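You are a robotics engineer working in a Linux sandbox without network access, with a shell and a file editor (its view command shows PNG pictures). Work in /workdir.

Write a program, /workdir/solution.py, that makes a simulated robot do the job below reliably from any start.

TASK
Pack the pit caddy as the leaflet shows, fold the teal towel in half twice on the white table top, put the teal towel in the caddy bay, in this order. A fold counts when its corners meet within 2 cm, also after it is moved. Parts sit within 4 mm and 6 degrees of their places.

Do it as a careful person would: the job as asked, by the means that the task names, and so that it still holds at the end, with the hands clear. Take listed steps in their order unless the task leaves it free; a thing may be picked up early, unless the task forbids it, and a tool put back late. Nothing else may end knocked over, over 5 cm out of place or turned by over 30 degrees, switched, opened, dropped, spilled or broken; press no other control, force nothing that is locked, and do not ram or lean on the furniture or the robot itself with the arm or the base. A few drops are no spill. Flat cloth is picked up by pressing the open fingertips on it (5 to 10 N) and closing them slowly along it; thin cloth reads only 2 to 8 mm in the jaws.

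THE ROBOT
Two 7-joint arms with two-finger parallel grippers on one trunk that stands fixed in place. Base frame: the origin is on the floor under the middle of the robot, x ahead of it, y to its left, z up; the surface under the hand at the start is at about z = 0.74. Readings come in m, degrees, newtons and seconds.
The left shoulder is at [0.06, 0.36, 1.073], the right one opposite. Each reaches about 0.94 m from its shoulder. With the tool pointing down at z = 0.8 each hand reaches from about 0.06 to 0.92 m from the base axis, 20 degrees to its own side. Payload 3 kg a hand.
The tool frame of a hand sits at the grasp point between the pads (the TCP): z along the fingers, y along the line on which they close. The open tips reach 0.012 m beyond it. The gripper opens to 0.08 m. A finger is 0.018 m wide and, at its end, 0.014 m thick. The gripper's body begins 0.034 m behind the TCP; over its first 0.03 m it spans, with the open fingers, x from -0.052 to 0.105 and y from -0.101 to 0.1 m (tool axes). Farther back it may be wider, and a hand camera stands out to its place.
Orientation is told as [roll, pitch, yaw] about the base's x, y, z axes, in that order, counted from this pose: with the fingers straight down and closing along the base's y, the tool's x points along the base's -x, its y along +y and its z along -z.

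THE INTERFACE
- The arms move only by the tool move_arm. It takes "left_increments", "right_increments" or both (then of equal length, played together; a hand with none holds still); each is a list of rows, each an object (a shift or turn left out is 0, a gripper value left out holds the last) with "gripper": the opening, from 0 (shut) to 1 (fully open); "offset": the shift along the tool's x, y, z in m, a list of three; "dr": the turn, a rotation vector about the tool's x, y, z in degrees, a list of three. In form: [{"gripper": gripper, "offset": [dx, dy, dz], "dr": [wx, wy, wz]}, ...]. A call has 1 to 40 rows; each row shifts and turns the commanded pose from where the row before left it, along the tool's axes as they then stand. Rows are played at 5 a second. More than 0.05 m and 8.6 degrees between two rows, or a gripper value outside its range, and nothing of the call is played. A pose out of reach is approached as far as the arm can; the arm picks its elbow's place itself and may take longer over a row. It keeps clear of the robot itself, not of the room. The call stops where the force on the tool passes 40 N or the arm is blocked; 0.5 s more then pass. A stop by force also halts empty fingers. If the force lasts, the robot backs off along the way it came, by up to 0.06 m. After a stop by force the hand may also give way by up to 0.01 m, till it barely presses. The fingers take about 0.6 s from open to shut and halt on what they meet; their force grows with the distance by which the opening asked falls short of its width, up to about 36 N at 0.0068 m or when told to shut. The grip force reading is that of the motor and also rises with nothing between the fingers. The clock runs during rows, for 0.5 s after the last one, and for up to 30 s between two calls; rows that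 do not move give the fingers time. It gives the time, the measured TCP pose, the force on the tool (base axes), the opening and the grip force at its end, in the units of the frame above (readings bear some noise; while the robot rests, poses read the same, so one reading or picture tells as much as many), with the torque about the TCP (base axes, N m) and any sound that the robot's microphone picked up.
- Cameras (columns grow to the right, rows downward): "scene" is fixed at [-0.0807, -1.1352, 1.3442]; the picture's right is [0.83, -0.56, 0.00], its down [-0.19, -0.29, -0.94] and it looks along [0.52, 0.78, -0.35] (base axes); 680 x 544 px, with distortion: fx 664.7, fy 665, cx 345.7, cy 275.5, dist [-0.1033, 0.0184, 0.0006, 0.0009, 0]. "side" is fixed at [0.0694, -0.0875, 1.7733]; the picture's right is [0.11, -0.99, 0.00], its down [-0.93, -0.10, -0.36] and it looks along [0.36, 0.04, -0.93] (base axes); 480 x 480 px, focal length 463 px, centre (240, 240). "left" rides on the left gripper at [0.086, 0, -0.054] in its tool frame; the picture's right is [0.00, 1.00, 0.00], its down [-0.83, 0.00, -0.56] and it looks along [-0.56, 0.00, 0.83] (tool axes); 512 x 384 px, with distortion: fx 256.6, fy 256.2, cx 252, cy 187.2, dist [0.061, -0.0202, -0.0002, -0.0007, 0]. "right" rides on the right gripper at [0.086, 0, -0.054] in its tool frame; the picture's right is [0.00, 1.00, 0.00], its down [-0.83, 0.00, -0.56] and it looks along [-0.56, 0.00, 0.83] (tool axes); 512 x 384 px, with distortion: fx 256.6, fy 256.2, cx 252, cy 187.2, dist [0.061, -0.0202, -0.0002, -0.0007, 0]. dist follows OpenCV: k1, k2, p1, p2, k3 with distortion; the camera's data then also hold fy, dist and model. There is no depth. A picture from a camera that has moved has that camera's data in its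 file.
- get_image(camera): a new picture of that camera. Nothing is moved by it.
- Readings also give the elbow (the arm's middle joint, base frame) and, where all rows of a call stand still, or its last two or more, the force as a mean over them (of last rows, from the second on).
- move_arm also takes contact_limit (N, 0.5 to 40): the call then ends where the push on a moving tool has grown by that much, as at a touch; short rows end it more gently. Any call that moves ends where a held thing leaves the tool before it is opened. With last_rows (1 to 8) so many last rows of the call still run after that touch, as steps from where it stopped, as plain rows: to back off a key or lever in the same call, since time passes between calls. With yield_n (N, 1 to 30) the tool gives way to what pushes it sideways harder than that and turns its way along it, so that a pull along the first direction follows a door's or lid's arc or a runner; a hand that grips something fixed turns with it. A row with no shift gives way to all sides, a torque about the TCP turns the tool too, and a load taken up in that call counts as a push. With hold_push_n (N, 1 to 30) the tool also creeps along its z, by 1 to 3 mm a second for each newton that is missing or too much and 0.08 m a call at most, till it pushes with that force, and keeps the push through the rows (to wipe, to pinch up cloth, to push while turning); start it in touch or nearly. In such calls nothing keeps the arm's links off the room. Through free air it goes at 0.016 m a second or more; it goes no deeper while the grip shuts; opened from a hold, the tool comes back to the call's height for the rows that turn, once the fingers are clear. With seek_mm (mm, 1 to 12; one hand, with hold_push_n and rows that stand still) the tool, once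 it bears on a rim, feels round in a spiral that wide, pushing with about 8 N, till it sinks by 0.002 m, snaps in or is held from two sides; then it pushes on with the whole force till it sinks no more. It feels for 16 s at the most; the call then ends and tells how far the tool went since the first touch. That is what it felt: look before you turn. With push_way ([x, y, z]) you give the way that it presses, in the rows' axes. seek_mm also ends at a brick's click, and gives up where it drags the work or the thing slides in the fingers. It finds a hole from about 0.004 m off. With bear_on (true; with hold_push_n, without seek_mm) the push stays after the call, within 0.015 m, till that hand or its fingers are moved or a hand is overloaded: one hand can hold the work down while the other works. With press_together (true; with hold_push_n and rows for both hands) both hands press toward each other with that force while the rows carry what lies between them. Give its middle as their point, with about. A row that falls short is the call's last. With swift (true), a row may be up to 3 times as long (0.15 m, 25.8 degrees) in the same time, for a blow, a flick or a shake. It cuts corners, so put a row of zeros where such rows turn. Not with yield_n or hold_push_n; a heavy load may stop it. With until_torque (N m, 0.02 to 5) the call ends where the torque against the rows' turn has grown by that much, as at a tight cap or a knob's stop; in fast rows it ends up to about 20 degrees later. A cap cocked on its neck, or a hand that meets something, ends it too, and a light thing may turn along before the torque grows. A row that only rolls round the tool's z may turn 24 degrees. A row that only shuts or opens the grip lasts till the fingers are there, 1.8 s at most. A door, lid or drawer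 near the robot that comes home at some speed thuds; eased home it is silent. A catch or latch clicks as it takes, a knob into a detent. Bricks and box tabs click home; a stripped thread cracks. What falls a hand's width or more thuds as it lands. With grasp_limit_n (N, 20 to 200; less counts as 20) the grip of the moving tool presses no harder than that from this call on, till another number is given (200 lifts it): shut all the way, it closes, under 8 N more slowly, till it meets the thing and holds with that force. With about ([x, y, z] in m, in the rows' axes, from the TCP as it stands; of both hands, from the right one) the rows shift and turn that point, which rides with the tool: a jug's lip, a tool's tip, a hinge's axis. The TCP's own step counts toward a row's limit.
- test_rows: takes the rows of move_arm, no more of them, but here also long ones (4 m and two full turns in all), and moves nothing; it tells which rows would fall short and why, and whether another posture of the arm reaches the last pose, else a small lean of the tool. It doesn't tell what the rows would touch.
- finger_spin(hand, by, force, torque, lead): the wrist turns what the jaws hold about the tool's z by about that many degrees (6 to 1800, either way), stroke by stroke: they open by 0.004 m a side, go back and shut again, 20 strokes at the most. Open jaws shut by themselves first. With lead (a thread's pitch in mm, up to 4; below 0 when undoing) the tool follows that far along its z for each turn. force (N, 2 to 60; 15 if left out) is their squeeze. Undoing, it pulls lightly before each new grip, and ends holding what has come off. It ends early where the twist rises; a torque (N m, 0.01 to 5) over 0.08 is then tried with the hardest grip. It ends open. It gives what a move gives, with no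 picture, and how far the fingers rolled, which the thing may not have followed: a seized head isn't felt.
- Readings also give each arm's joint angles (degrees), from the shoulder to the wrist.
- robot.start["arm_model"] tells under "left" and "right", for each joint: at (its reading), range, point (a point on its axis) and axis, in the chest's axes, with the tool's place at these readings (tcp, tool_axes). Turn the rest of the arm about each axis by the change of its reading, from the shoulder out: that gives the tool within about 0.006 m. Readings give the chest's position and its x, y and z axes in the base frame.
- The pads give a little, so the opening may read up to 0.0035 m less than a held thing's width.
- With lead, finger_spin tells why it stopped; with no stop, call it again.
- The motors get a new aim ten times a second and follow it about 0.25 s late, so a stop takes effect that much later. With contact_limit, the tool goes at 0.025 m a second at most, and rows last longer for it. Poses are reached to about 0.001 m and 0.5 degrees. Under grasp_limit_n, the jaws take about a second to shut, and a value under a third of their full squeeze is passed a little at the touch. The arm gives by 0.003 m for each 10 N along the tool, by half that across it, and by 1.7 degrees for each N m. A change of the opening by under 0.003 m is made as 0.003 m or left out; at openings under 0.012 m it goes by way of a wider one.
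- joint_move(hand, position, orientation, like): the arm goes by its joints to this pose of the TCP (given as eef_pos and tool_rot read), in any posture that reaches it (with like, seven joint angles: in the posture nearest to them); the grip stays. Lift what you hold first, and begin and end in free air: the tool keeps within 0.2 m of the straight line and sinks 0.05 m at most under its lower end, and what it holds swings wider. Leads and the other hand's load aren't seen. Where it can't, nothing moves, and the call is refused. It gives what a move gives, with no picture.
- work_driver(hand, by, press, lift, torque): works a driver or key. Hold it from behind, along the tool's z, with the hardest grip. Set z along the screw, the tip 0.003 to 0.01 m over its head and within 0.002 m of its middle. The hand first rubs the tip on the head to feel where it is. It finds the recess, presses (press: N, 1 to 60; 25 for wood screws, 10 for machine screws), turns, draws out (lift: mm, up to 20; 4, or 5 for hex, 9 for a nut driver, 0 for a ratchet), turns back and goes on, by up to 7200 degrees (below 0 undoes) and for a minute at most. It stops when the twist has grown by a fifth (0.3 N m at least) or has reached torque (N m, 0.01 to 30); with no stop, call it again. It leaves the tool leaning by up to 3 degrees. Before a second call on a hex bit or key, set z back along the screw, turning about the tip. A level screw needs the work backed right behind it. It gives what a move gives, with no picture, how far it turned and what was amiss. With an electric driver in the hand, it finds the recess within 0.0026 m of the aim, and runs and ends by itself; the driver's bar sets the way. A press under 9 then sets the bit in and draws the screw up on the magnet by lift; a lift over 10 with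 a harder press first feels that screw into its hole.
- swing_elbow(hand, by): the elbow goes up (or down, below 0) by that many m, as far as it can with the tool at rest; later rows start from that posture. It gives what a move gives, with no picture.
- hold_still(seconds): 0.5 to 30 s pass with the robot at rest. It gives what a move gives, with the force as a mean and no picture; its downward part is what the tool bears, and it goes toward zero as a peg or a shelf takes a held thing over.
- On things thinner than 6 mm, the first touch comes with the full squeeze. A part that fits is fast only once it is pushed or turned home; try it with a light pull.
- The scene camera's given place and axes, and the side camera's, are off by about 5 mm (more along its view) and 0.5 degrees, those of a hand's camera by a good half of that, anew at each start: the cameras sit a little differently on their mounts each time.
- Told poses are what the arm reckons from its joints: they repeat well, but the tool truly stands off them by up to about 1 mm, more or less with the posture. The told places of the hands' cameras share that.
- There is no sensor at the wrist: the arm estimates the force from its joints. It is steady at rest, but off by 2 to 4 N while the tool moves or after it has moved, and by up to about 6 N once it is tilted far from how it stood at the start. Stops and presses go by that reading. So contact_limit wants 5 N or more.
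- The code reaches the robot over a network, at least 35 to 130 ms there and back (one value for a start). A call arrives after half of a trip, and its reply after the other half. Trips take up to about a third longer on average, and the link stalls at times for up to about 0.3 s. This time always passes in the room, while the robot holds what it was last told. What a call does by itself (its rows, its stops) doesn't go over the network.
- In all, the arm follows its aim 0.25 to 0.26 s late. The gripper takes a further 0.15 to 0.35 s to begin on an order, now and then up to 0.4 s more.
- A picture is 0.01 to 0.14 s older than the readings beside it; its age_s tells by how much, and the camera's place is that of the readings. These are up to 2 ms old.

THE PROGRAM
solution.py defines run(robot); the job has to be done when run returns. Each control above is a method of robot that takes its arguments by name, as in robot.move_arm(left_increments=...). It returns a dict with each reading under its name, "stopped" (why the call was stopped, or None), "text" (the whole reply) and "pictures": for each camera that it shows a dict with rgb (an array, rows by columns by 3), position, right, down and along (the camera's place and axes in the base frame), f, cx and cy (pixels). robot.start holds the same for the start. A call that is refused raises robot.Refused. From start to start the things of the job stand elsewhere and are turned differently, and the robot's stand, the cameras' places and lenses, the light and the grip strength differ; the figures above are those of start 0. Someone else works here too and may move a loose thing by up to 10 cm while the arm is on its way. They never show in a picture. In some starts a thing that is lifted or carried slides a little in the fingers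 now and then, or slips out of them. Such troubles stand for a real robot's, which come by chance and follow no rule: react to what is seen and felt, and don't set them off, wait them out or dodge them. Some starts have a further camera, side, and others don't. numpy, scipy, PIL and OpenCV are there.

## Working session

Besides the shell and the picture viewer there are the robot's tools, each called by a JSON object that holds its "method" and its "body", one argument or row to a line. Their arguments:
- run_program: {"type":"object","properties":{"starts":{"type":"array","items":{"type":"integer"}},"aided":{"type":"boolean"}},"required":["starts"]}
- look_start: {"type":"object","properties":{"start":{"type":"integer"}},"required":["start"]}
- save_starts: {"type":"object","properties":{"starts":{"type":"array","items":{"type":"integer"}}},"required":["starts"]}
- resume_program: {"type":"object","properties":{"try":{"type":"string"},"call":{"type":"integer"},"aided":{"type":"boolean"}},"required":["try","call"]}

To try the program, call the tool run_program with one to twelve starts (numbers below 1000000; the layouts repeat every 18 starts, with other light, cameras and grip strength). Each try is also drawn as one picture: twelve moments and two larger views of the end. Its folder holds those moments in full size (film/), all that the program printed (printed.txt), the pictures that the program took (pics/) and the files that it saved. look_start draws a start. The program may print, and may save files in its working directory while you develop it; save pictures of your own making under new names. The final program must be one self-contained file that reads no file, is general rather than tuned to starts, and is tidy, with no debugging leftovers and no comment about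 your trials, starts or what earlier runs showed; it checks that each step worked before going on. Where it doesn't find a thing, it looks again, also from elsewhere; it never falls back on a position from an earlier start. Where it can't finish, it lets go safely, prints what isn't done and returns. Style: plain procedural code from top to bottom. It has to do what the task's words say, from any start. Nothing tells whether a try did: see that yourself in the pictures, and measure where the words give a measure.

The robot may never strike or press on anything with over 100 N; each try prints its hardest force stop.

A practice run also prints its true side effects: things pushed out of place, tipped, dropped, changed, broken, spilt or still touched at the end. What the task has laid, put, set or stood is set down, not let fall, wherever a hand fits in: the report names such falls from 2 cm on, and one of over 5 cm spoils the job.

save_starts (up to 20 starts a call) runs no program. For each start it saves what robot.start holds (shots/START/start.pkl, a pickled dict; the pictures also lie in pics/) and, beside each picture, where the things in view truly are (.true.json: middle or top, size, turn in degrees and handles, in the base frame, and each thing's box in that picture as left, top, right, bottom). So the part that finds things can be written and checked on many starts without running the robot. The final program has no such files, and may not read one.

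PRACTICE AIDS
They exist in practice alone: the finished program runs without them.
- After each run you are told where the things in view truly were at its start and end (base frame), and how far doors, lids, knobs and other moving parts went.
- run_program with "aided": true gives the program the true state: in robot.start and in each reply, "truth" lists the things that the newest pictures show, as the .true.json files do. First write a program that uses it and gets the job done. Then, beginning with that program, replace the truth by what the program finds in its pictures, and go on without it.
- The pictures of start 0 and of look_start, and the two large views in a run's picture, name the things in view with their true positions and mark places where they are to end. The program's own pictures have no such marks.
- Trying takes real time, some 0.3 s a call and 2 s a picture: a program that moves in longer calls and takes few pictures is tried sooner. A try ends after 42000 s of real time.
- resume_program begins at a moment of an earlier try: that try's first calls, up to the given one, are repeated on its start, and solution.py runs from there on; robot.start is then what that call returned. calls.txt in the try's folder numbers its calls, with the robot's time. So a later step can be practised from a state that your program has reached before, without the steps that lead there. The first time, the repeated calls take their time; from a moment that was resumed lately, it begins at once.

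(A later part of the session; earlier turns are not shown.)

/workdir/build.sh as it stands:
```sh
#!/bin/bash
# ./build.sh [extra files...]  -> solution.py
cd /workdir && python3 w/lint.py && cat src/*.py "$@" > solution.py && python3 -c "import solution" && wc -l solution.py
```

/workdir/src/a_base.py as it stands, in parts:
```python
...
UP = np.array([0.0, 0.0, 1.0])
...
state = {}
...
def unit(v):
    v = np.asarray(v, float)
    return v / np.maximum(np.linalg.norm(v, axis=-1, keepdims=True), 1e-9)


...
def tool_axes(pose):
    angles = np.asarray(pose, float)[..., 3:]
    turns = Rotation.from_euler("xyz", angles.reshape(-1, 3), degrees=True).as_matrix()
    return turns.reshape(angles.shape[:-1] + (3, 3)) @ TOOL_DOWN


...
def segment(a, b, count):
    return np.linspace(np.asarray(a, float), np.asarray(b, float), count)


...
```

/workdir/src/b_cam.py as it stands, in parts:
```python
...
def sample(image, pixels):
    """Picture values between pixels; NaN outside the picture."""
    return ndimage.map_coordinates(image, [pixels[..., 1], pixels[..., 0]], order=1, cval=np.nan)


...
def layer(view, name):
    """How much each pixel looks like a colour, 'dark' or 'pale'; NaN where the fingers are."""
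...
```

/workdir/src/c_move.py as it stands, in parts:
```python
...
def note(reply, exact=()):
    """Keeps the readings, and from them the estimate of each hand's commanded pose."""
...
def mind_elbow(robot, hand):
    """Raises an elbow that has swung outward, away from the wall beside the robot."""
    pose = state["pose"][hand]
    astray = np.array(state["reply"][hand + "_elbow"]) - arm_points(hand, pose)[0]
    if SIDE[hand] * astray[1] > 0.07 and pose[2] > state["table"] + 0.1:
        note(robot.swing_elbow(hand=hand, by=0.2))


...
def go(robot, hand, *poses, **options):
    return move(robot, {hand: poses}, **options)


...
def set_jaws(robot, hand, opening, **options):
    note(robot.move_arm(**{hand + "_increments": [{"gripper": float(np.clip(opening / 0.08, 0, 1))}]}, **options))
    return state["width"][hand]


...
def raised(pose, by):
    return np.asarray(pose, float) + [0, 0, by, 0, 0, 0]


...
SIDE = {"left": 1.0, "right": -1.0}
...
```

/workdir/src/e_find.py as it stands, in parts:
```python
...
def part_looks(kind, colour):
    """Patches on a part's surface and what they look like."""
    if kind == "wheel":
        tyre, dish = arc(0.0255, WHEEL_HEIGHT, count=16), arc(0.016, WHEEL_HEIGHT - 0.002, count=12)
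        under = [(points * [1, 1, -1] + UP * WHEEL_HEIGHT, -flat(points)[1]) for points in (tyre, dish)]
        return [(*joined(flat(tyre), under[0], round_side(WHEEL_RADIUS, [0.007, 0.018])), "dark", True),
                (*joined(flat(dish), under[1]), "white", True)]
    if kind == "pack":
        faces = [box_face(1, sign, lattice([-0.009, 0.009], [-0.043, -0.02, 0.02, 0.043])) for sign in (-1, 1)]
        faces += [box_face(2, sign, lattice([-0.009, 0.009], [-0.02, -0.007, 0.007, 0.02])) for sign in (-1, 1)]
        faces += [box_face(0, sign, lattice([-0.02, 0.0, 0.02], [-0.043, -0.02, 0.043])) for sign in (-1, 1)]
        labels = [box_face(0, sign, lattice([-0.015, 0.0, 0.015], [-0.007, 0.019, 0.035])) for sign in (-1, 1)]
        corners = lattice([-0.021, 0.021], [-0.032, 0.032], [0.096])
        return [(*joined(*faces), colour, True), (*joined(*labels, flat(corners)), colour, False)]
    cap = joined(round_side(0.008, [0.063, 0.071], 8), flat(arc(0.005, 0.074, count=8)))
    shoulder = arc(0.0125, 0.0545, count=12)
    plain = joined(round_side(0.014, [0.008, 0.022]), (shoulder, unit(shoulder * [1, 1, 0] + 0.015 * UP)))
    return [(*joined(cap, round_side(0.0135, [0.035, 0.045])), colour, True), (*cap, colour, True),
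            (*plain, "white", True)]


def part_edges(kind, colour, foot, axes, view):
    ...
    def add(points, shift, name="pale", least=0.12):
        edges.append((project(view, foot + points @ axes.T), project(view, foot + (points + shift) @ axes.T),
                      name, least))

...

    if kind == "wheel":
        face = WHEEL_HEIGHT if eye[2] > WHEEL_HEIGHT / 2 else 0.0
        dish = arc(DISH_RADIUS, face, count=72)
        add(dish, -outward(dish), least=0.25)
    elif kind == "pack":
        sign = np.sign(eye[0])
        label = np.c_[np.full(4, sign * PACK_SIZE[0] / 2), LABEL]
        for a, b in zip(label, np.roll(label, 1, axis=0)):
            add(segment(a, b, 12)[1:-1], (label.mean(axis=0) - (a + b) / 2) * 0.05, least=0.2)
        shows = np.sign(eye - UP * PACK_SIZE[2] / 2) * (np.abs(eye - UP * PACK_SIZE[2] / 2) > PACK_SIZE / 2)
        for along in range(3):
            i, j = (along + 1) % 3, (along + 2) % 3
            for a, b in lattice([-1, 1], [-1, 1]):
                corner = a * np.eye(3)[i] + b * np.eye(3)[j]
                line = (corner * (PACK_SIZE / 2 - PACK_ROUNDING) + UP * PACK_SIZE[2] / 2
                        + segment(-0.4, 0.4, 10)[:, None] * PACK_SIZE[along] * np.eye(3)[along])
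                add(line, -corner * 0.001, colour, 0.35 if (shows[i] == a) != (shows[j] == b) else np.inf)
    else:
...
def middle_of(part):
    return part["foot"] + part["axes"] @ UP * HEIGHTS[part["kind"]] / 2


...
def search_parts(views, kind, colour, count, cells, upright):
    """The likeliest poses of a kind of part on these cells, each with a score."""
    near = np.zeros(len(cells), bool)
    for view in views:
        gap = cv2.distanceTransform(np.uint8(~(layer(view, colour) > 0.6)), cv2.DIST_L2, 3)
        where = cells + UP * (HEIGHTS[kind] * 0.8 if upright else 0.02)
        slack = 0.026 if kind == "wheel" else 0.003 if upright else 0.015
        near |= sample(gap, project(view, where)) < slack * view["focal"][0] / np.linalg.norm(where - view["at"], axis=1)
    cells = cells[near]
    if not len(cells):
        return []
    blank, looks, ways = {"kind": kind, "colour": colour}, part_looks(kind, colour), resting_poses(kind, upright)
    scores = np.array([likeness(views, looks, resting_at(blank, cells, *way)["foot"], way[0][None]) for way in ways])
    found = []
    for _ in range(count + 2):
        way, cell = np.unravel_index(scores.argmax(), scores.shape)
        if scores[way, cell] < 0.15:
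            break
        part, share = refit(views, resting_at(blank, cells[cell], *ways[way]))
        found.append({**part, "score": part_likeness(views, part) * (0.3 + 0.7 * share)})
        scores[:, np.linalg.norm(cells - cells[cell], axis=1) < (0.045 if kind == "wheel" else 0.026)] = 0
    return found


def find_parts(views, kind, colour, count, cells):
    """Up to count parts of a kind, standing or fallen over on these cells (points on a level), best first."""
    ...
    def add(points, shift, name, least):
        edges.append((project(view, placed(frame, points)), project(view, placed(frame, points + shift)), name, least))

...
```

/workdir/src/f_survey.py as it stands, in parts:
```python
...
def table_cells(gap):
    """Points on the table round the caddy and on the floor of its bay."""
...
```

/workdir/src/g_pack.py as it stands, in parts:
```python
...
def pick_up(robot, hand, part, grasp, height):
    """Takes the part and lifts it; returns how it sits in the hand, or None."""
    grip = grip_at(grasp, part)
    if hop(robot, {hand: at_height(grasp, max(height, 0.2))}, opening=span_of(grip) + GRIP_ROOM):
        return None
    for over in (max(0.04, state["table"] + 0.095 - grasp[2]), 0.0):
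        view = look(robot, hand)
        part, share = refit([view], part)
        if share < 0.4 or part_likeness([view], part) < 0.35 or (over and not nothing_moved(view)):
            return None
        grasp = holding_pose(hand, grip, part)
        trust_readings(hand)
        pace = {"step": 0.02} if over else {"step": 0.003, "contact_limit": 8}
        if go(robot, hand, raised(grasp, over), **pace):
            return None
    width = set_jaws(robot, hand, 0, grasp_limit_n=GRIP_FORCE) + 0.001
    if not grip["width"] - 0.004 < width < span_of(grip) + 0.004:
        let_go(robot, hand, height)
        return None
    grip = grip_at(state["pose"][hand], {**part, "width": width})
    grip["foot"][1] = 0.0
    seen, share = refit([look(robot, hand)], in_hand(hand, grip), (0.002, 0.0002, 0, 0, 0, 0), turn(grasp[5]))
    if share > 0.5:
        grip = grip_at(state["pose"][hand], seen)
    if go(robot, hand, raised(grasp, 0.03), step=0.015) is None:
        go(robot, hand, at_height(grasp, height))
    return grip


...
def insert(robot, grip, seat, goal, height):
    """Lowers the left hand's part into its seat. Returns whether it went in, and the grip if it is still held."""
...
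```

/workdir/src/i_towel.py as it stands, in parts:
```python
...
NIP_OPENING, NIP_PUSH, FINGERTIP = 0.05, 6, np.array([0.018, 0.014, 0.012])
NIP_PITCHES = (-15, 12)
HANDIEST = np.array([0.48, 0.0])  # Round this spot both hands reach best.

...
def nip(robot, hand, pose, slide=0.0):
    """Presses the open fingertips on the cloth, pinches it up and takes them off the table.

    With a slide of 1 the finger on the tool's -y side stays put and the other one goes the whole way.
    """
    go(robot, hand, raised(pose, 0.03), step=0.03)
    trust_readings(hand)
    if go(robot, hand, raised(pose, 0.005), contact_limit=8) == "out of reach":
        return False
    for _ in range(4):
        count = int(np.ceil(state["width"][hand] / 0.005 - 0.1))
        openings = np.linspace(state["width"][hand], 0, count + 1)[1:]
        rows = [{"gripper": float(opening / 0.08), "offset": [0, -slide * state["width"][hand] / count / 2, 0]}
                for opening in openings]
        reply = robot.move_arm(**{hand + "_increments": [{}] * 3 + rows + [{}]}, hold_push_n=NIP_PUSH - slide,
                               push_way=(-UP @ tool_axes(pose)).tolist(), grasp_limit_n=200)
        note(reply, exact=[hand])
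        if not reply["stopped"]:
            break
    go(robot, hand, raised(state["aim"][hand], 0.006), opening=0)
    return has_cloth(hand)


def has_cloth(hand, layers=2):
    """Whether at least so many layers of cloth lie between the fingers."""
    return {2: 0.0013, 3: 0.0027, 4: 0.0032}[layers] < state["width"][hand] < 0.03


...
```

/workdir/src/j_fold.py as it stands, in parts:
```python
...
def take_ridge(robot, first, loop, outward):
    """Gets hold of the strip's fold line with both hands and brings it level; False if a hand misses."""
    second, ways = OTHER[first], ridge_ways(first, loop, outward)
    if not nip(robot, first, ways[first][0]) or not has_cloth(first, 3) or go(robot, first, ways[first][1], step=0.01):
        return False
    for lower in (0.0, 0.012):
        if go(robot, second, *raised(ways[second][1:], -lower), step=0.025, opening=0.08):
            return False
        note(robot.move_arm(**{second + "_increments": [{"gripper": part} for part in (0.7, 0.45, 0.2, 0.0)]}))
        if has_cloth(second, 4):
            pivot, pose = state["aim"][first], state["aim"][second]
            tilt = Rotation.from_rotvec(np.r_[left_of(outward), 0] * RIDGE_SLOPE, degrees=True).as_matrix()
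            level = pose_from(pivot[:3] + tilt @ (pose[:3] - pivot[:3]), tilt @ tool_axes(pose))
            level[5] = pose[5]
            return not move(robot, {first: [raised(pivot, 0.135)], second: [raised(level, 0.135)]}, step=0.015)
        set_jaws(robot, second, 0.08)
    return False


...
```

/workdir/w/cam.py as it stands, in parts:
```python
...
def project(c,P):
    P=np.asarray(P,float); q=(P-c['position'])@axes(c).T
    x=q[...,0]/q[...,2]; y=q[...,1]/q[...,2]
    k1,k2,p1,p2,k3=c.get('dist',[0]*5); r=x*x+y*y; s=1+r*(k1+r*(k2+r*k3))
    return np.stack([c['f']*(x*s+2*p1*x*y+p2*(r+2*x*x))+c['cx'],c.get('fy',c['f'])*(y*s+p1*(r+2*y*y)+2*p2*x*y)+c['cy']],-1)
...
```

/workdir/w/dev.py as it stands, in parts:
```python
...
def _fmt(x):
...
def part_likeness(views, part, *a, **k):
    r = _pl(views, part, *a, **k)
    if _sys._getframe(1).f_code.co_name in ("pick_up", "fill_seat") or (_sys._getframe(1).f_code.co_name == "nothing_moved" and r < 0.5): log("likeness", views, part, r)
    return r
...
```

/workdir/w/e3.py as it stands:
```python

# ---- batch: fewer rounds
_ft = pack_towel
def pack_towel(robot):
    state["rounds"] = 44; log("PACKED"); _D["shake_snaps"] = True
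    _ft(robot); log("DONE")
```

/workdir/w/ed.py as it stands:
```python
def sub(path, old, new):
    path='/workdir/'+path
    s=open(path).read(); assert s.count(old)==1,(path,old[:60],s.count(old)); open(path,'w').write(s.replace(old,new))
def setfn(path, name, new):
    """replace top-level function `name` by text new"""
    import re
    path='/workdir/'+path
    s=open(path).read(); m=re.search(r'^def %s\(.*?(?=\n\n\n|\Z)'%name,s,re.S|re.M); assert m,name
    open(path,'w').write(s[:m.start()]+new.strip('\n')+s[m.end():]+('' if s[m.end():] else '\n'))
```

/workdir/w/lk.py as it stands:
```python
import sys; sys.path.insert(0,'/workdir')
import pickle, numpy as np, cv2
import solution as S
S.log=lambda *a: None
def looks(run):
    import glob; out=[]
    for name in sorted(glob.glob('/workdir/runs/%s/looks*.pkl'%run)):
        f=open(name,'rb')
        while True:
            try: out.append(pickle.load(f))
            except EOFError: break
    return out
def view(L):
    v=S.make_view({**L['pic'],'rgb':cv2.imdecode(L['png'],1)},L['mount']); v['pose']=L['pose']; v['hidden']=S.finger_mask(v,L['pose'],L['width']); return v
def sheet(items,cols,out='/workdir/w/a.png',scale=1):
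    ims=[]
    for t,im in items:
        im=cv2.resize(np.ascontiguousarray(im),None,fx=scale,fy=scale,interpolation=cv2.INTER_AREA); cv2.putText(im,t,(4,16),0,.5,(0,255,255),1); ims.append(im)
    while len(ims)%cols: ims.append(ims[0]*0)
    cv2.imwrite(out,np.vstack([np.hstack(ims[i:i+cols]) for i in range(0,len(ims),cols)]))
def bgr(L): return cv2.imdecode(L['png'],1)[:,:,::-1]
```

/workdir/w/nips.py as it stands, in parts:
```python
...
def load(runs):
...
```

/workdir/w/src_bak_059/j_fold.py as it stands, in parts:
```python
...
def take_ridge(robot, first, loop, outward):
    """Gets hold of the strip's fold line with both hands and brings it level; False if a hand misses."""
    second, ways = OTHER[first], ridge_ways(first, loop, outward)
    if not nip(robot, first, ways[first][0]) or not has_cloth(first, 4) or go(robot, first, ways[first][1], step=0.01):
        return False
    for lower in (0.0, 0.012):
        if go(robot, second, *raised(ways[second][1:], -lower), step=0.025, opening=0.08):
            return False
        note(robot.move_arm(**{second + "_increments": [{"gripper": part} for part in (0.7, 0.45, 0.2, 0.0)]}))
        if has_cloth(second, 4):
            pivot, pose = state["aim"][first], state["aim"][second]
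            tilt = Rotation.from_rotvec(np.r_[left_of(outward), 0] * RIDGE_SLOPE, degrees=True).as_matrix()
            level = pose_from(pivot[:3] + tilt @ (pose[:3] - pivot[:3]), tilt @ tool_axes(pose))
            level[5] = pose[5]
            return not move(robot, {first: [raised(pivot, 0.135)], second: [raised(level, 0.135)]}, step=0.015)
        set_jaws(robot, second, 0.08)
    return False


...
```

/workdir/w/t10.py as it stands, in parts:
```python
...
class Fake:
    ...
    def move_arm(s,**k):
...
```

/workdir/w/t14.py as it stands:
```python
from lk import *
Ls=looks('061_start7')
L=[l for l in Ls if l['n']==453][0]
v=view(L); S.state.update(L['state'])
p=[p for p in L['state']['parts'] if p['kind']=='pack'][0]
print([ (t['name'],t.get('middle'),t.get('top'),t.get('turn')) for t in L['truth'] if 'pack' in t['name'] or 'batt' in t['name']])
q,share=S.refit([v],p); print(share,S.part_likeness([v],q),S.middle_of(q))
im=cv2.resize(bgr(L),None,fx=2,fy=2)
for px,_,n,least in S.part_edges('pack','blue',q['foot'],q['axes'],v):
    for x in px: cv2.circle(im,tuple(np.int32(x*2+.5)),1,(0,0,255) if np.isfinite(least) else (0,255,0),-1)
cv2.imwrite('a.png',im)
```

View /workdir/w/a.png

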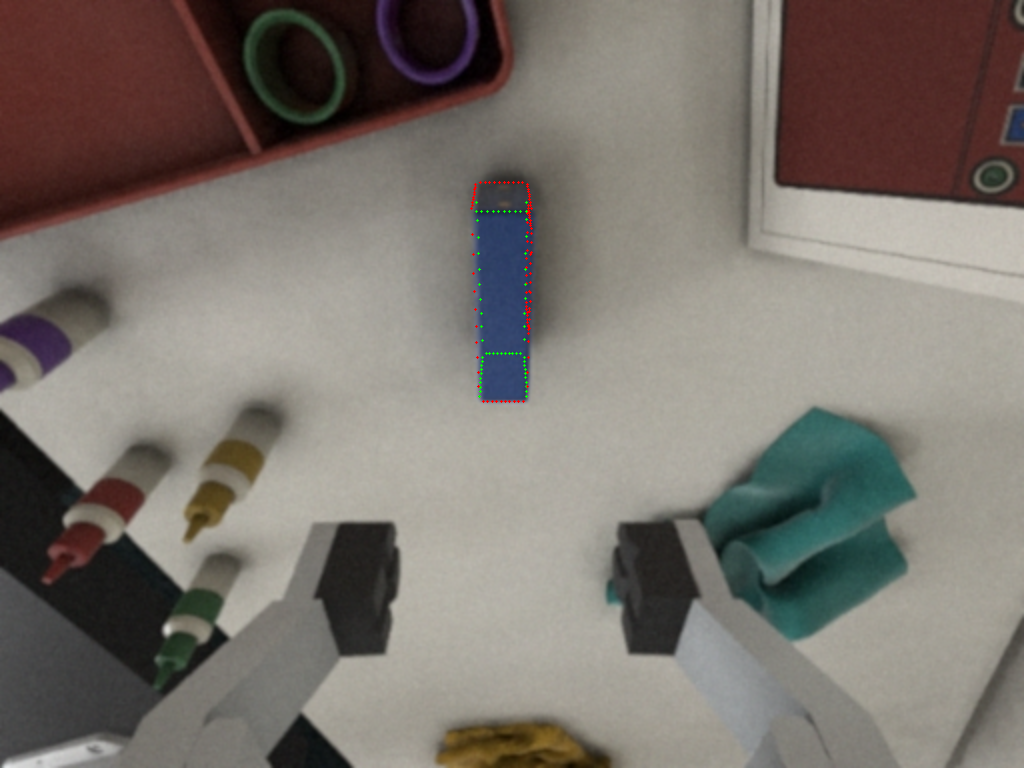

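```bash
cd /workdir/w && cat > p1.py <<'E'
from ed import *
sub('src/e_find.py','''        for a, b in zip(label, np.roll(label, 1, axis=0)):
            add(segment(a, b, 12)[1:-1], (label.mean(axis=0) - (a + b) / 2) * 0.05, least=0.2)
''','''        least = 0.2 if sign * unit(eye - label.mean(axis=0))[0] > 0.2 else np.inf
        for a, b in zip(label, np.roll(label, 1, axis=0)):
            add(segment(a, b, 12)[1:-1], (label.mean(axis=0) - (a + b) / 2) * 0.05, least=least)
''')
sub('src/e_find.py','''            (*plain, "white", True)]''','''            (*plain, "white", True), (*plain, colour, False)]''')
E
cat > t15.py <<'E'
from lk import *
import sys
run=sys.argv[1]; Ls=looks(run)
sv=[l for l in Ls if l['by']=='look_from'][:6]
S.state.update(sv[-1]['state']); S.state['heaps']={}
vs=[view(l) for l in sv]; cells=S.table_cells(.004)
print([(t['name'],np.round(t.get('centre',t.get('middle',0)),3)) for t in sv[0]['truth'] if 'bottle' in t['name']], sv[0]['truth'][0].keys())
for c in S.BOTTLE_COLOURS:
    for k in range(len(vs)):
        print(c,k,[S._fmt(S.find_parts(some,'bottle',c,2,cells)) for some in (vs[:k+1],vs[k:k+1])])
sheet([(str(l['n']),bgr(l)) for l in sv],3)
E
python3 t15.py 061_start4 | cut -c1-330 | grep -E "^green|name"; python3 p1.py; cd ..; ./build.sh w/dev.py w/e3.py | tail -1; cd w;  python3 t15.py 061_start4 | cut -c1-330 | grep ^green
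```

```text
[('red oil bottle', array([ 0.31 , -0.278,  0.784])), ('yellow oil bottle', array([ 0.508, -0.072,  0.784])), ('green oil bottle', array([ 0.584, -0.165,  0.784])), ('purple oil bottle', array([ 0.422, -0.038,  0.784]))] dict_keys(['name', 'centre', 'size', 'yaw', 'tilt', 'foot_top_z'])
green 0 ['[<green bottle [ 648.4 -233.9  754. ] z[-38.1  42.8] y132 s0.70>, <green bottle [ 583.6 -165.6  740. ] z[0. 0.] y-0 s0.56>]', '[<green bottle [ 648.4 -233.9  754. ] z[-38.1  42.8] y132 s0.70>, <green bottle [ 583.6 -165.6  740. ] z[0. 0.] y-0 s0.56>]']
green 1 ['[<green bottle [ 648.8 -233.8  754. ] z[-38.6  42.4] y132 s0.75>, <green bottle [ 583.6 -165.9  740. ] z[0. 0.] y0 s0.57>]', '[<green bottle [ 648.7 -234.2  754. ] z[-38.5  42.4] y132 s0.77>, <green bottle [ 583.6 -166.2  740. ] z[0. 0.] y-0 s0.59>]']
green 2 ['[<green bottle [ 583.8 -166.1  740. ] z[0. 0.] y0 s0.53>]', '[<green bottle [ 585.4 -167.7  740. ] z[0. 0.] y0 s0.67>]']
green 3 ['[<green bottle [ 583.8 -166.1  740. ] z[0. 0.] y0 s0.54>]', '[<green bottle [ 648.7 -234.7  754. ] z[-38.   42.9] y131 s0.75>, <green bottle [ 583.8 -166.1  740. ] z[0. 0.] y0 s0.55>]']
green 4 ['[<green bottle [ 584.  -166.2  740. ] z[0. 0.] y-0 s0.55>]', '[<green bottle [ 585.8 -167.5  740. ] z[0. 0.] y-0 s0.68>]']
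green 5 ['[<green bottle [ 583.9 -166.2  740. ] z[0. 0.] y-0 s0.54>]', '[<green bottle [ 648.3 -234.1  754. ] z[-38.1  42.8] y132 s0.75>, <green bottle [ 583.6 -166.   740. ] z[0. 0.] y-0 s0.57>]']
2224 solution.py
green 0 ['[<green bottle [ 648.4 -233.9  754. ] z[-38.1  42.8] y132 s0.70>, <green bottle [ 583.6 -165.6  740. ] z[0. 0.] y-0 s0.51>]', '[<green bottle [ 648.4 -233.9  754. ] z[-38.1  42.8] y132 s0.70>, <green bottle [ 583.6 -165.6  740. ] z[0. 0.] y-0 s0.51>]']
green 1 ['[<green bottle [ 648.8 -233.8  754. ] z[-38.6  42.4] y132 s0.75>, <green bottle [ 583.6 -165.9  740. ] z[0. 0.] y0 s0.52>]', '[<green bottle [ 648.7 -234.2  754. ] z[-38.5  42.4] y132 s0.77>, <green bottle [ 583.6 -166.2  740. ] z[0. 0.] y-0 s0.54>]']
green 2 ['[<green bottle [ 583.8 -166.1  740. ] z[0. 0.] y0 s0.50>]', '[<green bottle [ 585.4 -167.7  740. ] z[0. 0.] y0 s0.64>]']
green 3 ['[<green bottle [ 583.8 -166.1  740. ] z[0. 0.] y0 s0.50>]', '[<green bottle [ 648.7 -234.7  754. ] z[-38.   42.9] y131 s0.75>, <green bottle [ 583.8 -166.1  740. ] z[0. 0.] y0 s0.50>]']
green 4 ['[<green bottle [ 584.  -166.2  740. ] z[0. 0.] y-0 s0.51>]', '[<green bottle [ 585.8 -167.5  740. ] z[0. 0.] y-0 s0.66>]']
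green 5 ['[<green bottle [ 583.9 -166.2  740. ] z[0. 0.] y-0 s0.50>]', '[<green bottle [ 648.3 -234.1  754. ] z[-38.1  42.8] y132 s0.75>, <green bottle [ 583.6 -166.   740. ] z[0. 0.] y-0 s0.52>]']
```

View /workdir/w/a.png

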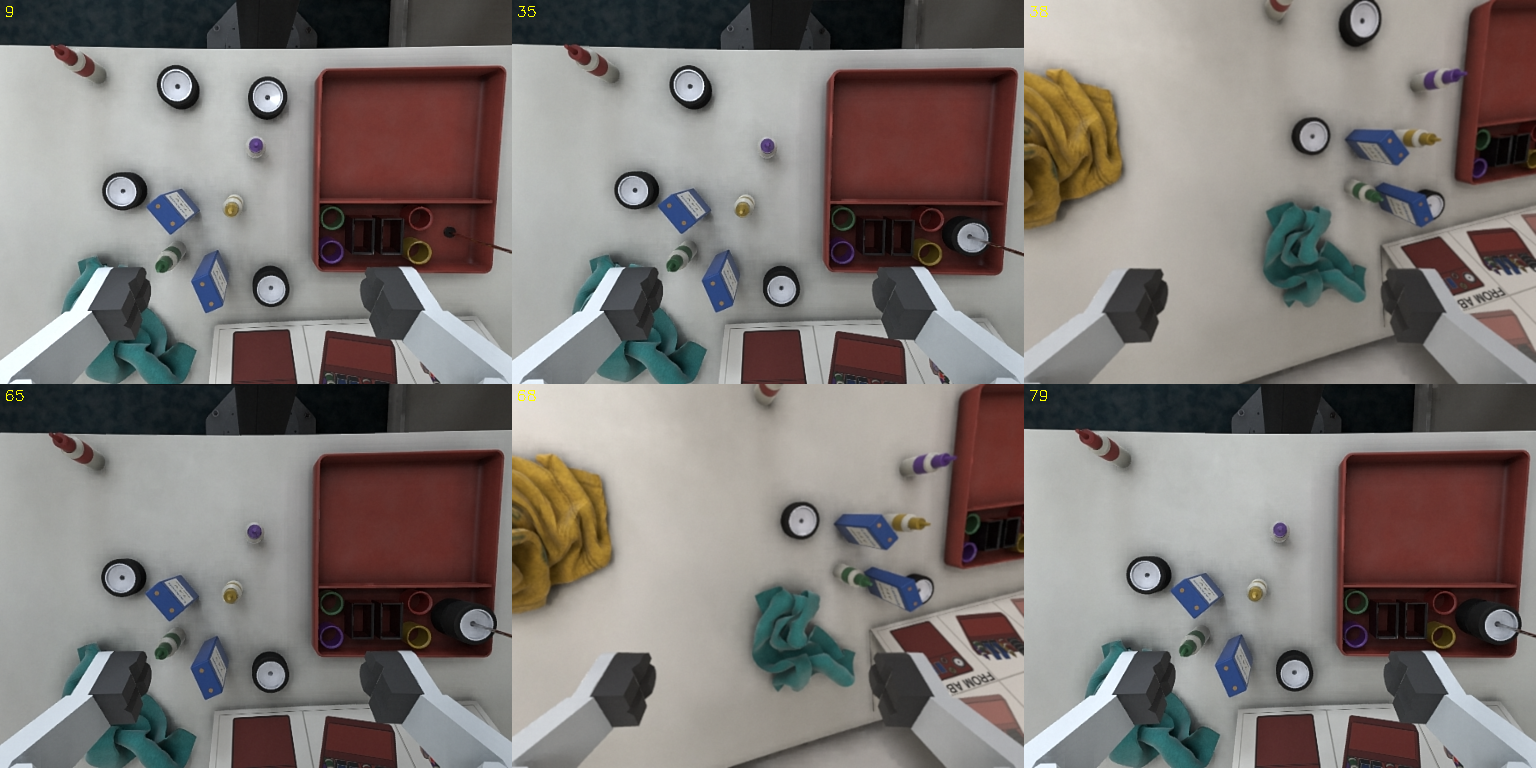

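```bash
cd /workdir/w && cat > p2.py <<'E'
from ed import *
sub('src/e_find.py','''            (*plain, "white", True), (*plain, colour, False)]''','''            (*plain, "white", True)]''')
sub('src/e_find.py','''    """The likeliest poses of a kind of part on these cells, each with a score."""''','''    """The likeliest poses of a kind of part on these cells, each with a score.

    From one place alone a standing part can look like a lying one, so that counts for less.
    """''')
sub('src/e_find.py','''        found.append({**part, "score": part_likeness(views, part) * (0.3 + 0.7 * share)})
''','''        shown = np.isfinite([sample(layer(view, colour), project(view, [middle_of(part)])) for view in views]).sum()
        trust = 1.0 if upright or shown > 1 else 0.55
        found.append({**part, "score": trust * part_likeness(views, part) * (0.3 + 0.7 * share)})
''')
E
python3 p2.py; cd ..; ./build.sh w/dev.py w/e3.py | tail -1; cd w;  python3 t15.py 061_start4 | cut -c1-330 | grep ^green; python3 t14.py; cd ..; python3 w/folds.py 061_start11 061_start12 061_start18 | cut -c1-220
```

```text
2229 solution.py
green 0 ['[<green bottle [ 583.6 -165.6  740. ] z[0. 0.] y-0 s0.56>, <green bottle [ 648.4 -233.9  754. ] z[-38.1  42.8] y132 s0.38>]', '[<green bottle [ 583.6 -165.6  740. ] z[0. 0.] y-0 s0.56>, <green bottle [ 648.4 -233.9  754. ] z[-38.1  42.8] y132 s0.38>]']
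green 1 ['[<green bottle [ 583.6 -165.9  740. ] z[0. 0.] y0 s0.57>, <green bottle [ 648.8 -233.8  754. ] z[-38.6  42.4] y132 s0.41>]', '[<green bottle [ 583.6 -166.2  740. ] z[0. 0.] y-0 s0.59>, <green bottle [ 648.7 -234.2  754. ] z[-38.5  42.4] y132 s0.42>]']
green 2 ['[<green bottle [ 583.8 -166.1  740. ] z[0. 0.] y0 s0.53>]', '[<green bottle [ 585.4 -167.7  740. ] z[0. 0.] y0 s0.67>]']
green 3 ['[<green bottle [ 583.8 -166.1  740. ] z[0. 0.] y0 s0.54>]', '[<green bottle [ 583.8 -166.1  740. ] z[0. 0.] y0 s0.55>, <green bottle [ 648.7 -234.7  754. ] z[-38.   42.9] y131 s0.41>]']
green 4 ['[<green bottle [ 584.  -166.2  740. ] z[0. 0.] y-0 s0.55>]', '[<green bottle [ 585.8 -167.5  740. ] z[0. 0.] y-0 s0.68>]']
green 5 ['[<green bottle [ 583.9 -166.2  740. ] z[0. 0.] y-0 s0.54>]', '[<green bottle [ 583.6 -166.   740. ] z[0. 0.] y-0 s0.57>, <green bottle [ 648.3 -234.1  754. ] z[-38.1  42.8] y132 s0.41>]']
[('short race pack', None, None, None), ('short race pack', None, None, None)]
0.4666666666666667 0.5942253055917345 [0.5829 0.1266 0.7635]
061_start11 
 651 F1 nipl2.4 nipr2.4 T[10 393 5 386 390 390] R[389 129 394 132] 7.6 | 680 F2 nipl3.3 ridgeT T[7 11 22 21 15 25] R[204 140 193 139] 3.7 | 705 DRAW nipl4.4 T[6 10 23 20 13 24] R[200 139 196 138] 3.3 | 720 DRAW nipl4.2 S
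061_start12 
 577 F1 nipl2.5 nipr2.3 T[8 388 21 377 384 381] R[391 133 386 128] 6 | 606 F2 nipr5.0 ridgeT T[12 13 20 16 5 25] R[191 140 207 139] 5.9 | 631 DRAW nipl5.9 T[12 9 19 18 4 25] R[195 140 204 140] 6.2 | 646 DRAW nipl6.1 STOP
061_start18 
 578 F1 nipl2.3 nipr2.9 T[37 386 10 382 384 384] R[389 131 392 139] 12.5X 
 636 F1 nipl2.3 nipr2.5 T[22 380 12 393 393 380] R[394 138 391 133] 10.6 | 663 F2 nipr3.2 ridgeT GIVEUP T[25 71 23 31 47 54] 
 851 F1 nipl2.3 nipr2.5 T[11 381 14 394 380 396] R[396 136 397 135] 7.4 | 879 F2 STOP( row 6 (right hand): the force on the tool passed its l) STOP( row 10 (right hand): the force on the tool passed its ) nipr3.6 ridgeT 
```

```bash
cd /workdir/w && cat t12.py; python3 t12.py 061_start1 061_start9 061_start11 061_start12 061_start13 061_start14 061_start15 061_start17 061_start18 061_start20 059_start3 059_start5 059_start8 2>&1 | cut -c1-220
```

```text
from lk import *
import re
runs=sys.argv[1:]
for run in runs:
    Ls=[L for L in looks(run) if L['by']=='look_from' and L['state'].get('folds')==2]
    out=[]
    for L in Ls:
        tc=np.array([t for t in L['truth'] if 'towel' in t['name']][0]['own_corners']); w=L['state']['way']
        if not out or L['n']-n>40: order=[0,1,2,3] if tc[:2,2].sum()<tc[2:,2].sum() else [2,3,0,1]; a=-(tc[:,:2]@w); order=order if a[order[0]]<a[order[1]] else [order[1],order[0],order[3],order[2]]
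        n=L['n']; t=tc[order]-tc[order[3]]; out.append('%s/%s'%(np.round(-t[:3,:2]@w*1000).astype(int),np.round(t[:3,:2]@S.left_of(w)*1000).astype(int)))
    if out: print(run,re.sub(' +',' ',' '.join(out)))
061_start11 [-20 0 5]/[ 7 14 5] [-20 0 4]/[ 2 12 4] [-6 -4 0]/[1 6 0]
061_start12 [-11 -4 -7]/[ 7 -3 -18] [-5 2 -8]/[ 7 -3 -17] [ 5 4 -9]/[ 3 -1 -15]
061_start13 [-15 -2 2]/[-2 0 2] [-12 -1 1]/[-3 -1 2] [-5 -2 -1]/[-5 -4 -1]
061_start14 [-22 7 11]/[-44 -16 -24] [-16 7 11]/[-40 -16 -25]
061_start15 [ 0 14 15]/[14 27 8]
061_start17 [-8 1 6]/[ 2 -3 2] [-6 4 5]/[ 2 -2 2] [-5 2 3]/[ 2 -1 1]
061_start18 [-8 3 6]/[ 5 -1 2] [-6 6 6]/[5 0 3] [0 7 5]/[7 5 6]
059_start3 [-5 6 6]/[7 5 2] [-6 6 6]/[6 5 1] [0 5 3]/[-2 -3 -2]
059_start5 [-15 4 3]/[ 7 16 1] [-9 5 3]/[ 3 14 1] [-5 6 5]/[ 4 11 0]
059_start8 [-13 -2 2]/[ 0 -4 0] [-9 -3 1]/[ 3 -3 -2] [-2 0 1]/[2 1 3]
```

```bash
cd /workdir && cat w/exp.py | head -60; echo ------; cat w/e1.py; grep -n -E "draw_packet|RECT|lay_down" runs/061_start11/log.txt | tail -12 | cut -c1-200; sed -n '698,706p' runs/061_start11/calls.txt | cut -c1-120
```

```text
# ---------------- experiment harness: resume from a packed state
def _packed_state(robot):
    import glob as _g
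    best = None
    for f in sorted(_g.glob("/workdir/ckpt/*.pkl")):
        s = _pk.load(open(f, "rb"))
        if s["_id"] == CKPT: best = s
    state.update(best); state.update(aim={}, folds=0, way=None, rounds=0, parts=[])
    note(robot.start)
    _D["truth"] = robot.start.get("truth")
def towel_truth():
    return [t for t in (_D.get("truth") or []) if "towel" in t["name"]]
def snap(robot, tag="", cams=("scene", "side")):
    for c in cams:
        try: r = robot.get_image(camera=c)
        except Exception as e: continue
        _D["snaps"] = _D.get("snaps", 0) + 1
        cv2.imwrite("s%02d_%s_%s.png" % (_D["snaps"], tag, c), r["pictures"][c]["rgb"][:, :, ::-1])
    log("SNAP", tag)
def run(robot):
    r = _Robot(robot)
    try:
        _packed_state(r); experiment(r)
    except Exception: log(_tb.format_exc()); print(_tb.format_exc()[-600:])
    _pk.dump({k: x for k, x in state.items() if k not in ("views", "reply")}, open("state.pkl", "wb"))
def tpinch(robot, hand, xy, yaw, opening=0.04, pitch=0, push=7, n=8):
    pose = np.array([xy[0], xy[1], 0.74 + 0.012, 0, pitch, yaw], float)
    hop(robot, {hand: raised(pose, 0.12)}, opening=opening)
    go(robot, hand, raised(pose, 0.012), step=0.03)
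    rows = [{}] * 3 + [{"gripper": opening / 0.08 * (1 - (k + 1) / n)} for k in range(n)] + [{}] * 2
    r = robot.move_arm(**{hand + "_increments": rows}, hold_push_n=push, push_way=(tool_axes(pose).T @ -UP).tolist(), grasp_limit_n=200)
    note(r, exact=(hand,))
def hsnap(robot, hand, tag):
    v = look(robot, hand); _D["snaps"] = _D.get("snaps", 0) + 1
    cv2.imwrite("s%02d_%s_%s.png" % (_D["snaps"], tag, hand), v["raw"][:, :, ::-1]); return v
def own(robot, k=None):
    robot.get_image(camera="side")
    c = np.array(towel_truth()[0]["own_corners"]); return c if k is None else c[k]
def pair(x, z, y0, half, pitch=0):
    return {"left": np.r_[x, y0 + half, z, 0, pitch, -90], "right": np.r_[x, y0 - half, z, 0, pitch, 90]}
def both(robot, poses, **k):
    return move(robot, {h: [p[h] for p in poses] for h in HANDS}, **k)
def top(robot, tag="t", x=0.45, y=-0.24):
    hop(robot, {"left": np.r_[0.44, 0.3, 1.08, 0, 20, 0], "right": np.r_[x + .1, y, 1.12, 0, 34, 0]}, opening=0.08)
    hsnap(robot, "right", tag); snap(robot, tag, ("side",))
def stretch(robot, x, z, y0, h0, hmax=0.24):
    both(robot, [pair(x, z, y0, h0)], step=0.03)
    both(robot, [pair(x, z, y0, hmax)], step=0.005, contact_limit=5)
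    return (state["pose"]["left"][1] - state["pose"]["right"][1]) / 2
def edge_pinch(robot, hand, c, other, inside, along=0.018, inward=0.02, w=0.05, **k):
    e = unit((other - c)[:2]); n = np.array([-e[1], e[0]]); n *= np.sign(n @ (inside - c)[:2])
    xy = c[:2] + along * e + inward * n
    tpinch(robot, hand, xy, wrist_yaw(hand, xy, heading(e))[0], w, n=10, **k)
def home(robot):
    for h in HANDS:
        hop(robot, {h: np.r_[0.5, 0.1 if h == "left" else -0.4, 1.05, 0, 0, -30 * SIDE[h]]})
        note(robot.swing_elbow(hand=h, by=0.2))
def lean(p, deg):
------
CKPT = 0
INSIDE = -0.005
def take_ridge(robot, first, loop, outward):
    second = OTHER[first]
    ways = ridge_ways(first, _D["seen"] + (0.005 - INSIDE) * outward, outward)
    nip(robot, first, ways[first][0]); hsnap(robot, second, "nip")
    go(robot, first, ways[first][1], step=0.01); hsnap(robot, second, "lift")
    for lower in (0.0, 0.012):
        if go(robot, second, *raised(ways[second][1:], -lower), step=0.025, opening=0.08):
            return False
        note(robot.move_arm(**{second + "_increments": [{"gripper": part} for part in (0.7, 0.45, 0.2, 0.0)]}))
        log("ridge", state["width"])
        if has_cloth(second, 4):
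            pivot, pose = state["aim"][first], state["aim"][second]
            tilt = Rotation.from_rotvec(np.r_[left_of(outward), 0] * RIDGE_SLOPE, degrees=True).as_matrix()
            level = pose_from(pivot[:3] + tilt @ (pose[:3] - pivot[:3]), tilt @ tool_axes(pose))
            level[5] = pose[5]
            move(robot, {first: [raised(pivot, 0.135)], second: [raised(level, 0.135)]}, step=0.015)
            snap(robot, "hang", ("scene",))
            state["width"][first] = max(state["width"][first], .004)
            return True
        set_jaws(robot, second, 0.08)
    return False
_en = edge_near
def edge_near(*a):
    _D["seen"] = _en(*a); return _D["seen"]
def experiment(robot):
    state.update(way=np.array([-1.0, 0.0]), folds=1, rounds=29)
    fold_towel(robot)
    spot = state["aim"]["left"][:2] / 2 + state["aim"]["right"][:2] / 2 - 0.08 * state["way"]
    loop_of(see_packet(robot, spot), state["way"], *PACKET)
473: 613  950.0  lay_down -> True [-0.9781 -0.2079] [  0.35  -0.09   0.79   0.2  -15.2  -78.1 ] [  0.4   -0.32   0.79  -0.4   11.9  101.9 ] 
493: 643 1002.1  lay_down -> True [0.809  0.5878] [  0.54   0.06   0.79   0.02  11.95 -54.07] [  0.75  -0.22   0.79   0.02  12.   126.  ] 
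514: 671 1046.5  lay_down -> True [0.5   0.866] [  0.44  -0.07   0.77   0.   -14.98 -30.05] [  0.75  -0.25   0.76  -0.1  -15.1  150.2 ] 
519: 680 1057.9 RECT [389. 129. 394. 132.] 7.6 -> [[ 0.5974 -0.1494], [0.5019 0.8649]]
530: 695 1096.5  lay_down -> True [-0.0077  1.    ] [  0.35  -0.02   0.77  -0.05 -19.98   0.43] [  0.46  -0.02   0.77   0.   -15.94 180.46] 
536: 705 1113.4 RECT [204. 140. 193. 139.] 3.7 -> [[0.3964 0.0025], [-0.2054  0.9787]]
537: 705 1113.4 > draw_packet  [0.3964 0.0025] [-0.2054  0.9787] [[-0.0603 -0.2742  0.09  ]
545: 715 1130.6 draw_packet -> True 
550: 720 1138.0 RECT [200. 139. 196. 138.] 3.3 -> [[0.4116 0.0783], [-0.0606  0.9982]]
551: 720 1138.0 > draw_packet  [0.4116 0.0783] [-0.0606  0.9982] arr(6, 3)
558: 731 1158.2 draw_packet -> True 
567: 742 1170.2 RECT [203. 140. 201. 140.] 2 -> [[0.4089 0.3817], [0.057  0.9984]]
698 1103.5 s move_arm
699 1104.3 s move_arm
700 1105.2 s swing_elbow
701 1106.0 s swing_elbow
702 1109.1 s move_arm
703 1111.7 s move_arm
704 1113.4 s move_arm
705 1113.4 s get_image
706 1113.7 s test_rows
```

```bash
cd /workdir/w && cat > p3.py <<'E'
from ed import *
sub('src/g_pack.py','if share < 0.4 or part_likeness([view], part) < 0.35 or','if share < 0.3 or part_likeness([view], part) < 0.35 or')
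sub('src/i_towel.py','''    for _ in range(4):
        count = int(np.ceil(state["width"][hand] / 0.005 - 0.1))
        openings = np.linspace(state["width"][hand], 0, count + 1)[1:]
        rows = [{"gripper": float(opening / 0.08), "offset": [0, -slide * state["width"][hand] / count / 2, 0]}
                for opening in openings]
        reply = robot.move_arm(**{hand + "_increments": [{}] * 3 + rows + [{}]}, hold_push_n=NIP_PUSH - slide,
                               push_way=(-UP @ tool_axes(pose)).tolist(), grasp_limit_n=200)
        note(reply, exact=[hand])
        if not reply["stopped"]:
            break
    go(robot, hand, raised(state["aim"][hand], 0.006), opening=0)
''','''    width = state["width"][hand]
    count = int(np.ceil(width / 0.005 - 0.1))
    rows = [{"gripper": float(opening / 0.08), "offset": [0, -slide * width / count / 2, 0]}
            for opening in np.linspace(width, 0, count + 1)[1:]]
    reply = robot.move_arm(**{hand + "_increments": [{}] * 3 + rows + [{}]}, hold_push_n=NIP_PUSH - slide,
                           push_way=(-UP @ tool_axes(pose)).tolist(), grasp_limit_n=200)
    note(reply, exact=[hand])
    if reply["stopped"]:
        go(robot, hand, raised(state["aim"][hand], 0.002))
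        set_jaws(robot, hand, 0)
    go(robot, hand, raised(state["aim"][hand], 0.006))
''')
sub('src/i_towel.py','{2: 0.0013, 3: 0.0027, 4: 0.0032}[layers]','{2: 0.0013, 4: 0.003}[layers]')
sub('src/i_towel.py','HANDIEST = np.array([0.48, 0.0])','HANDIEST = np.array([0.51, 0.0])')
sub('src/j_fold.py','or not has_cloth(first, 3) or','or not has_cloth(first, 4) or')
sub('src/c_move.py','''    if SIDE[hand] * astray[1] > 0.07 and pose[2] > state["table"] + 0.1:''','''    if SIDE[hand] * astray[1] > 0.07 and pose[2] > state["table"] + 0.075:''')
E
python3 p3.py; cd ..; python3 - <<'E'
import sys; sys.path.insert(0,'w')
from lk import *
import pickle
for run,n,i in (('061_start11',705,11),('061_start13',None,13)):
    Ls=[L for L in looks(run) if L['by']=='look_from' and L['state'].get('folds')==2]
    L=Ls[0]; print(L['n']); s=pickle.load(open('runs/%s/state.pkl'%run,'rb')); s.update(L['state']); s['_id']=100+i; s['_way']=L['state']['way']
    pickle.dump(s,open('ckpt/%d.pkl'%(100+i),'wb'))
E
grep -B12 -A12 BLOCK runs/061_start11/log.txt | cut -c1-260; cat w/spikes.py | head -30
```

```text
705
781
 718 1134.4 SWING stand_back right [0.0811, -0.3482, 1.399] [0.0811, -0.3482, 1.399] [-36. -12.  15. 128.  -4.  82. -20.] [-36. -12.  15. 128.  -4.  82. -20.]
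 720 1138.0 TRUE [ 0.487 -0.112  0.749  0.483 -0.116  0.747  0.475 -0.112  0.743  0.485 -0.092  0.75 ] [0.006 0.01  0.023 0.02  0.013 0.024]
 720 1138.0 refit_caddy [view720l] [0.4592 0.2785 0.8646] -> [[0.4597 0.2772 0.6972], 1] 
 720 1138.0 RECT [200. 139. 196. 138.] 3.3 -> [[0.4116 0.0783], [-0.0606  0.9982]]
 720 1138.0 > draw_packet  [0.4116 0.0783] [-0.0606  0.9982] arr(6, 3)
 721 1138.0  in_reach -> True 
 723 1140.8  SWING mind_elbow left [0.2059, 0.3681, 1.365] [0.1891, 0.344, 1.372] [ 145.  -18. -111.  144.   -6.   36.   43.] [ 153.  -13. -118.  144.    3.   35.   36.]
 724 1141.8  edge_near view724l [0.4116 0.0783] [-0.0606  0.9982] -> [0.4116 0.0788] 
 726 1143.0   move None [] [l, [0.4052 0.0728 0.763 ], [ 0.4  0.4 -1. ], 0.0301]
 727 1145.3   move None [] [l, [0.4076 0.0578 0.7563], [-0.7  1.3  2.2], 0.0044, [-0.13 -0.04 -0.18], [-7.  11.7  3.6]]
 728 1148.5  nip  left [ 0.4056  0.0729  0.7569 -7.     12.      3.4747] -> True {left:0.0042,right:0.0801} 
 731 1158.2 draw_packet -> True 
 732 1158.2 BLOCK [0.0371, 0.5369, 1.347] [0.0781, -0.3469, 1.399] [ 59. -38. -61. 154. -34.  65.  28.] [-36. -13.  15. 129.  -4.  82. -20.]
 732 1158.2 STOP stopped in row 6 (left hand): the arm was blocked (forearm on something outside); the commanded pose is now the measured one [] [l, [0.401  0.3618 0.9596], [-0.3 -2.1 -0.7], 0.0262] [r, [ 0.4402 -0.5202  1.0794], [ 1.3  0.2 -1.6], 0.0801]
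 733 1159.7 SWING mind_elbow left [0.0371, 0.5369, 1.347] [0.031, 0.4209, 1.392] [ 59. -38. -61. 154. -34.  65.  28.] [ 28. -23. -29. 155. -12.  57.  10.]
 736 1163.5 SWING mind_elbow left [-0.0099, 0.434, 1.383] [-0.012, 0.4071, 1.388] [ 26. -30. -25. 149. -12.  72.  11.] [ 17. -29. -17. 149.  -8.  71.   7.]
 739 1166.1 SWING stand_back left [-0.012, 0.4071, 1.388] [-0.012, 0.4071, 1.388] [ 17. -29. -17. 149.  -8.  71.   7.] [ 17. -29. -17. 149.  -8.  71.   7.]
 740 1166.9 SWING stand_back right [0.08, -0.348, 1.399] [0.08, -0.348, 1.399] [-36. -12.  15. 128.  -4.  83. -20.] [-36. -12.  15. 128.  -4.  83. -20.]
 742 1170.2 TRUE [0.463 0.179 0.756 0.463 0.179 0.754 0.457 0.183 0.751 0.462 0.185 0.751] [0.002 0.008 0.005 0.008 0.009 0.007]
 742 1170.2 refit_caddy [view742l] [0.4597 0.2772 0.6972] -> [[0.4595 0.2777 0.8188], 0.9592] 
 742 1170.2 RECT [203. 140. 201. 140.] 2 -> [[0.4089 0.3817], [0.057  0.9984]]
 742 1170.2 DONE
 743 1172.8 END [True, True, True, True, True, True, True, True, True, True]
import sys,re,glob,collections
tot=collections.Counter(); 
for f in sorted(sum([glob.glob('/workdir/runs/%s_*/log.txt'%r) for r in sys.argv[1:]],[])):
    ctx='pack'; ev=[]
    for l in open(f):
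        t=l[12:].strip()
        if t.startswith('> ') and t.split()[1] in('spread_once','fold_along','fold_across','draw_packet'): ctx=t.split()[1]
        m=re.search(r'STOP stopped in row (\d+).*limit at (\d+) N.*?\[[lr], \[.*?\], \[.*?\], ([\d.e-]+)',t)
        if m: ev.append('%sN@r%s/w%.0f'%(m[2],m[1],1000*float(m[3])))
        if t.startswith('nip'):
            p=re.search(r'\[(.*?)\]',t)[1].split(); h=t.split()[1]; tot[ctx,p[4]]+=1
            if ev: print(f.split('/')[3],l[:4],ctx,h,p[4],ev,re.search(h+r':([-\d.e]+)',t)[1]); ev=[]
print(dict(tot))
```

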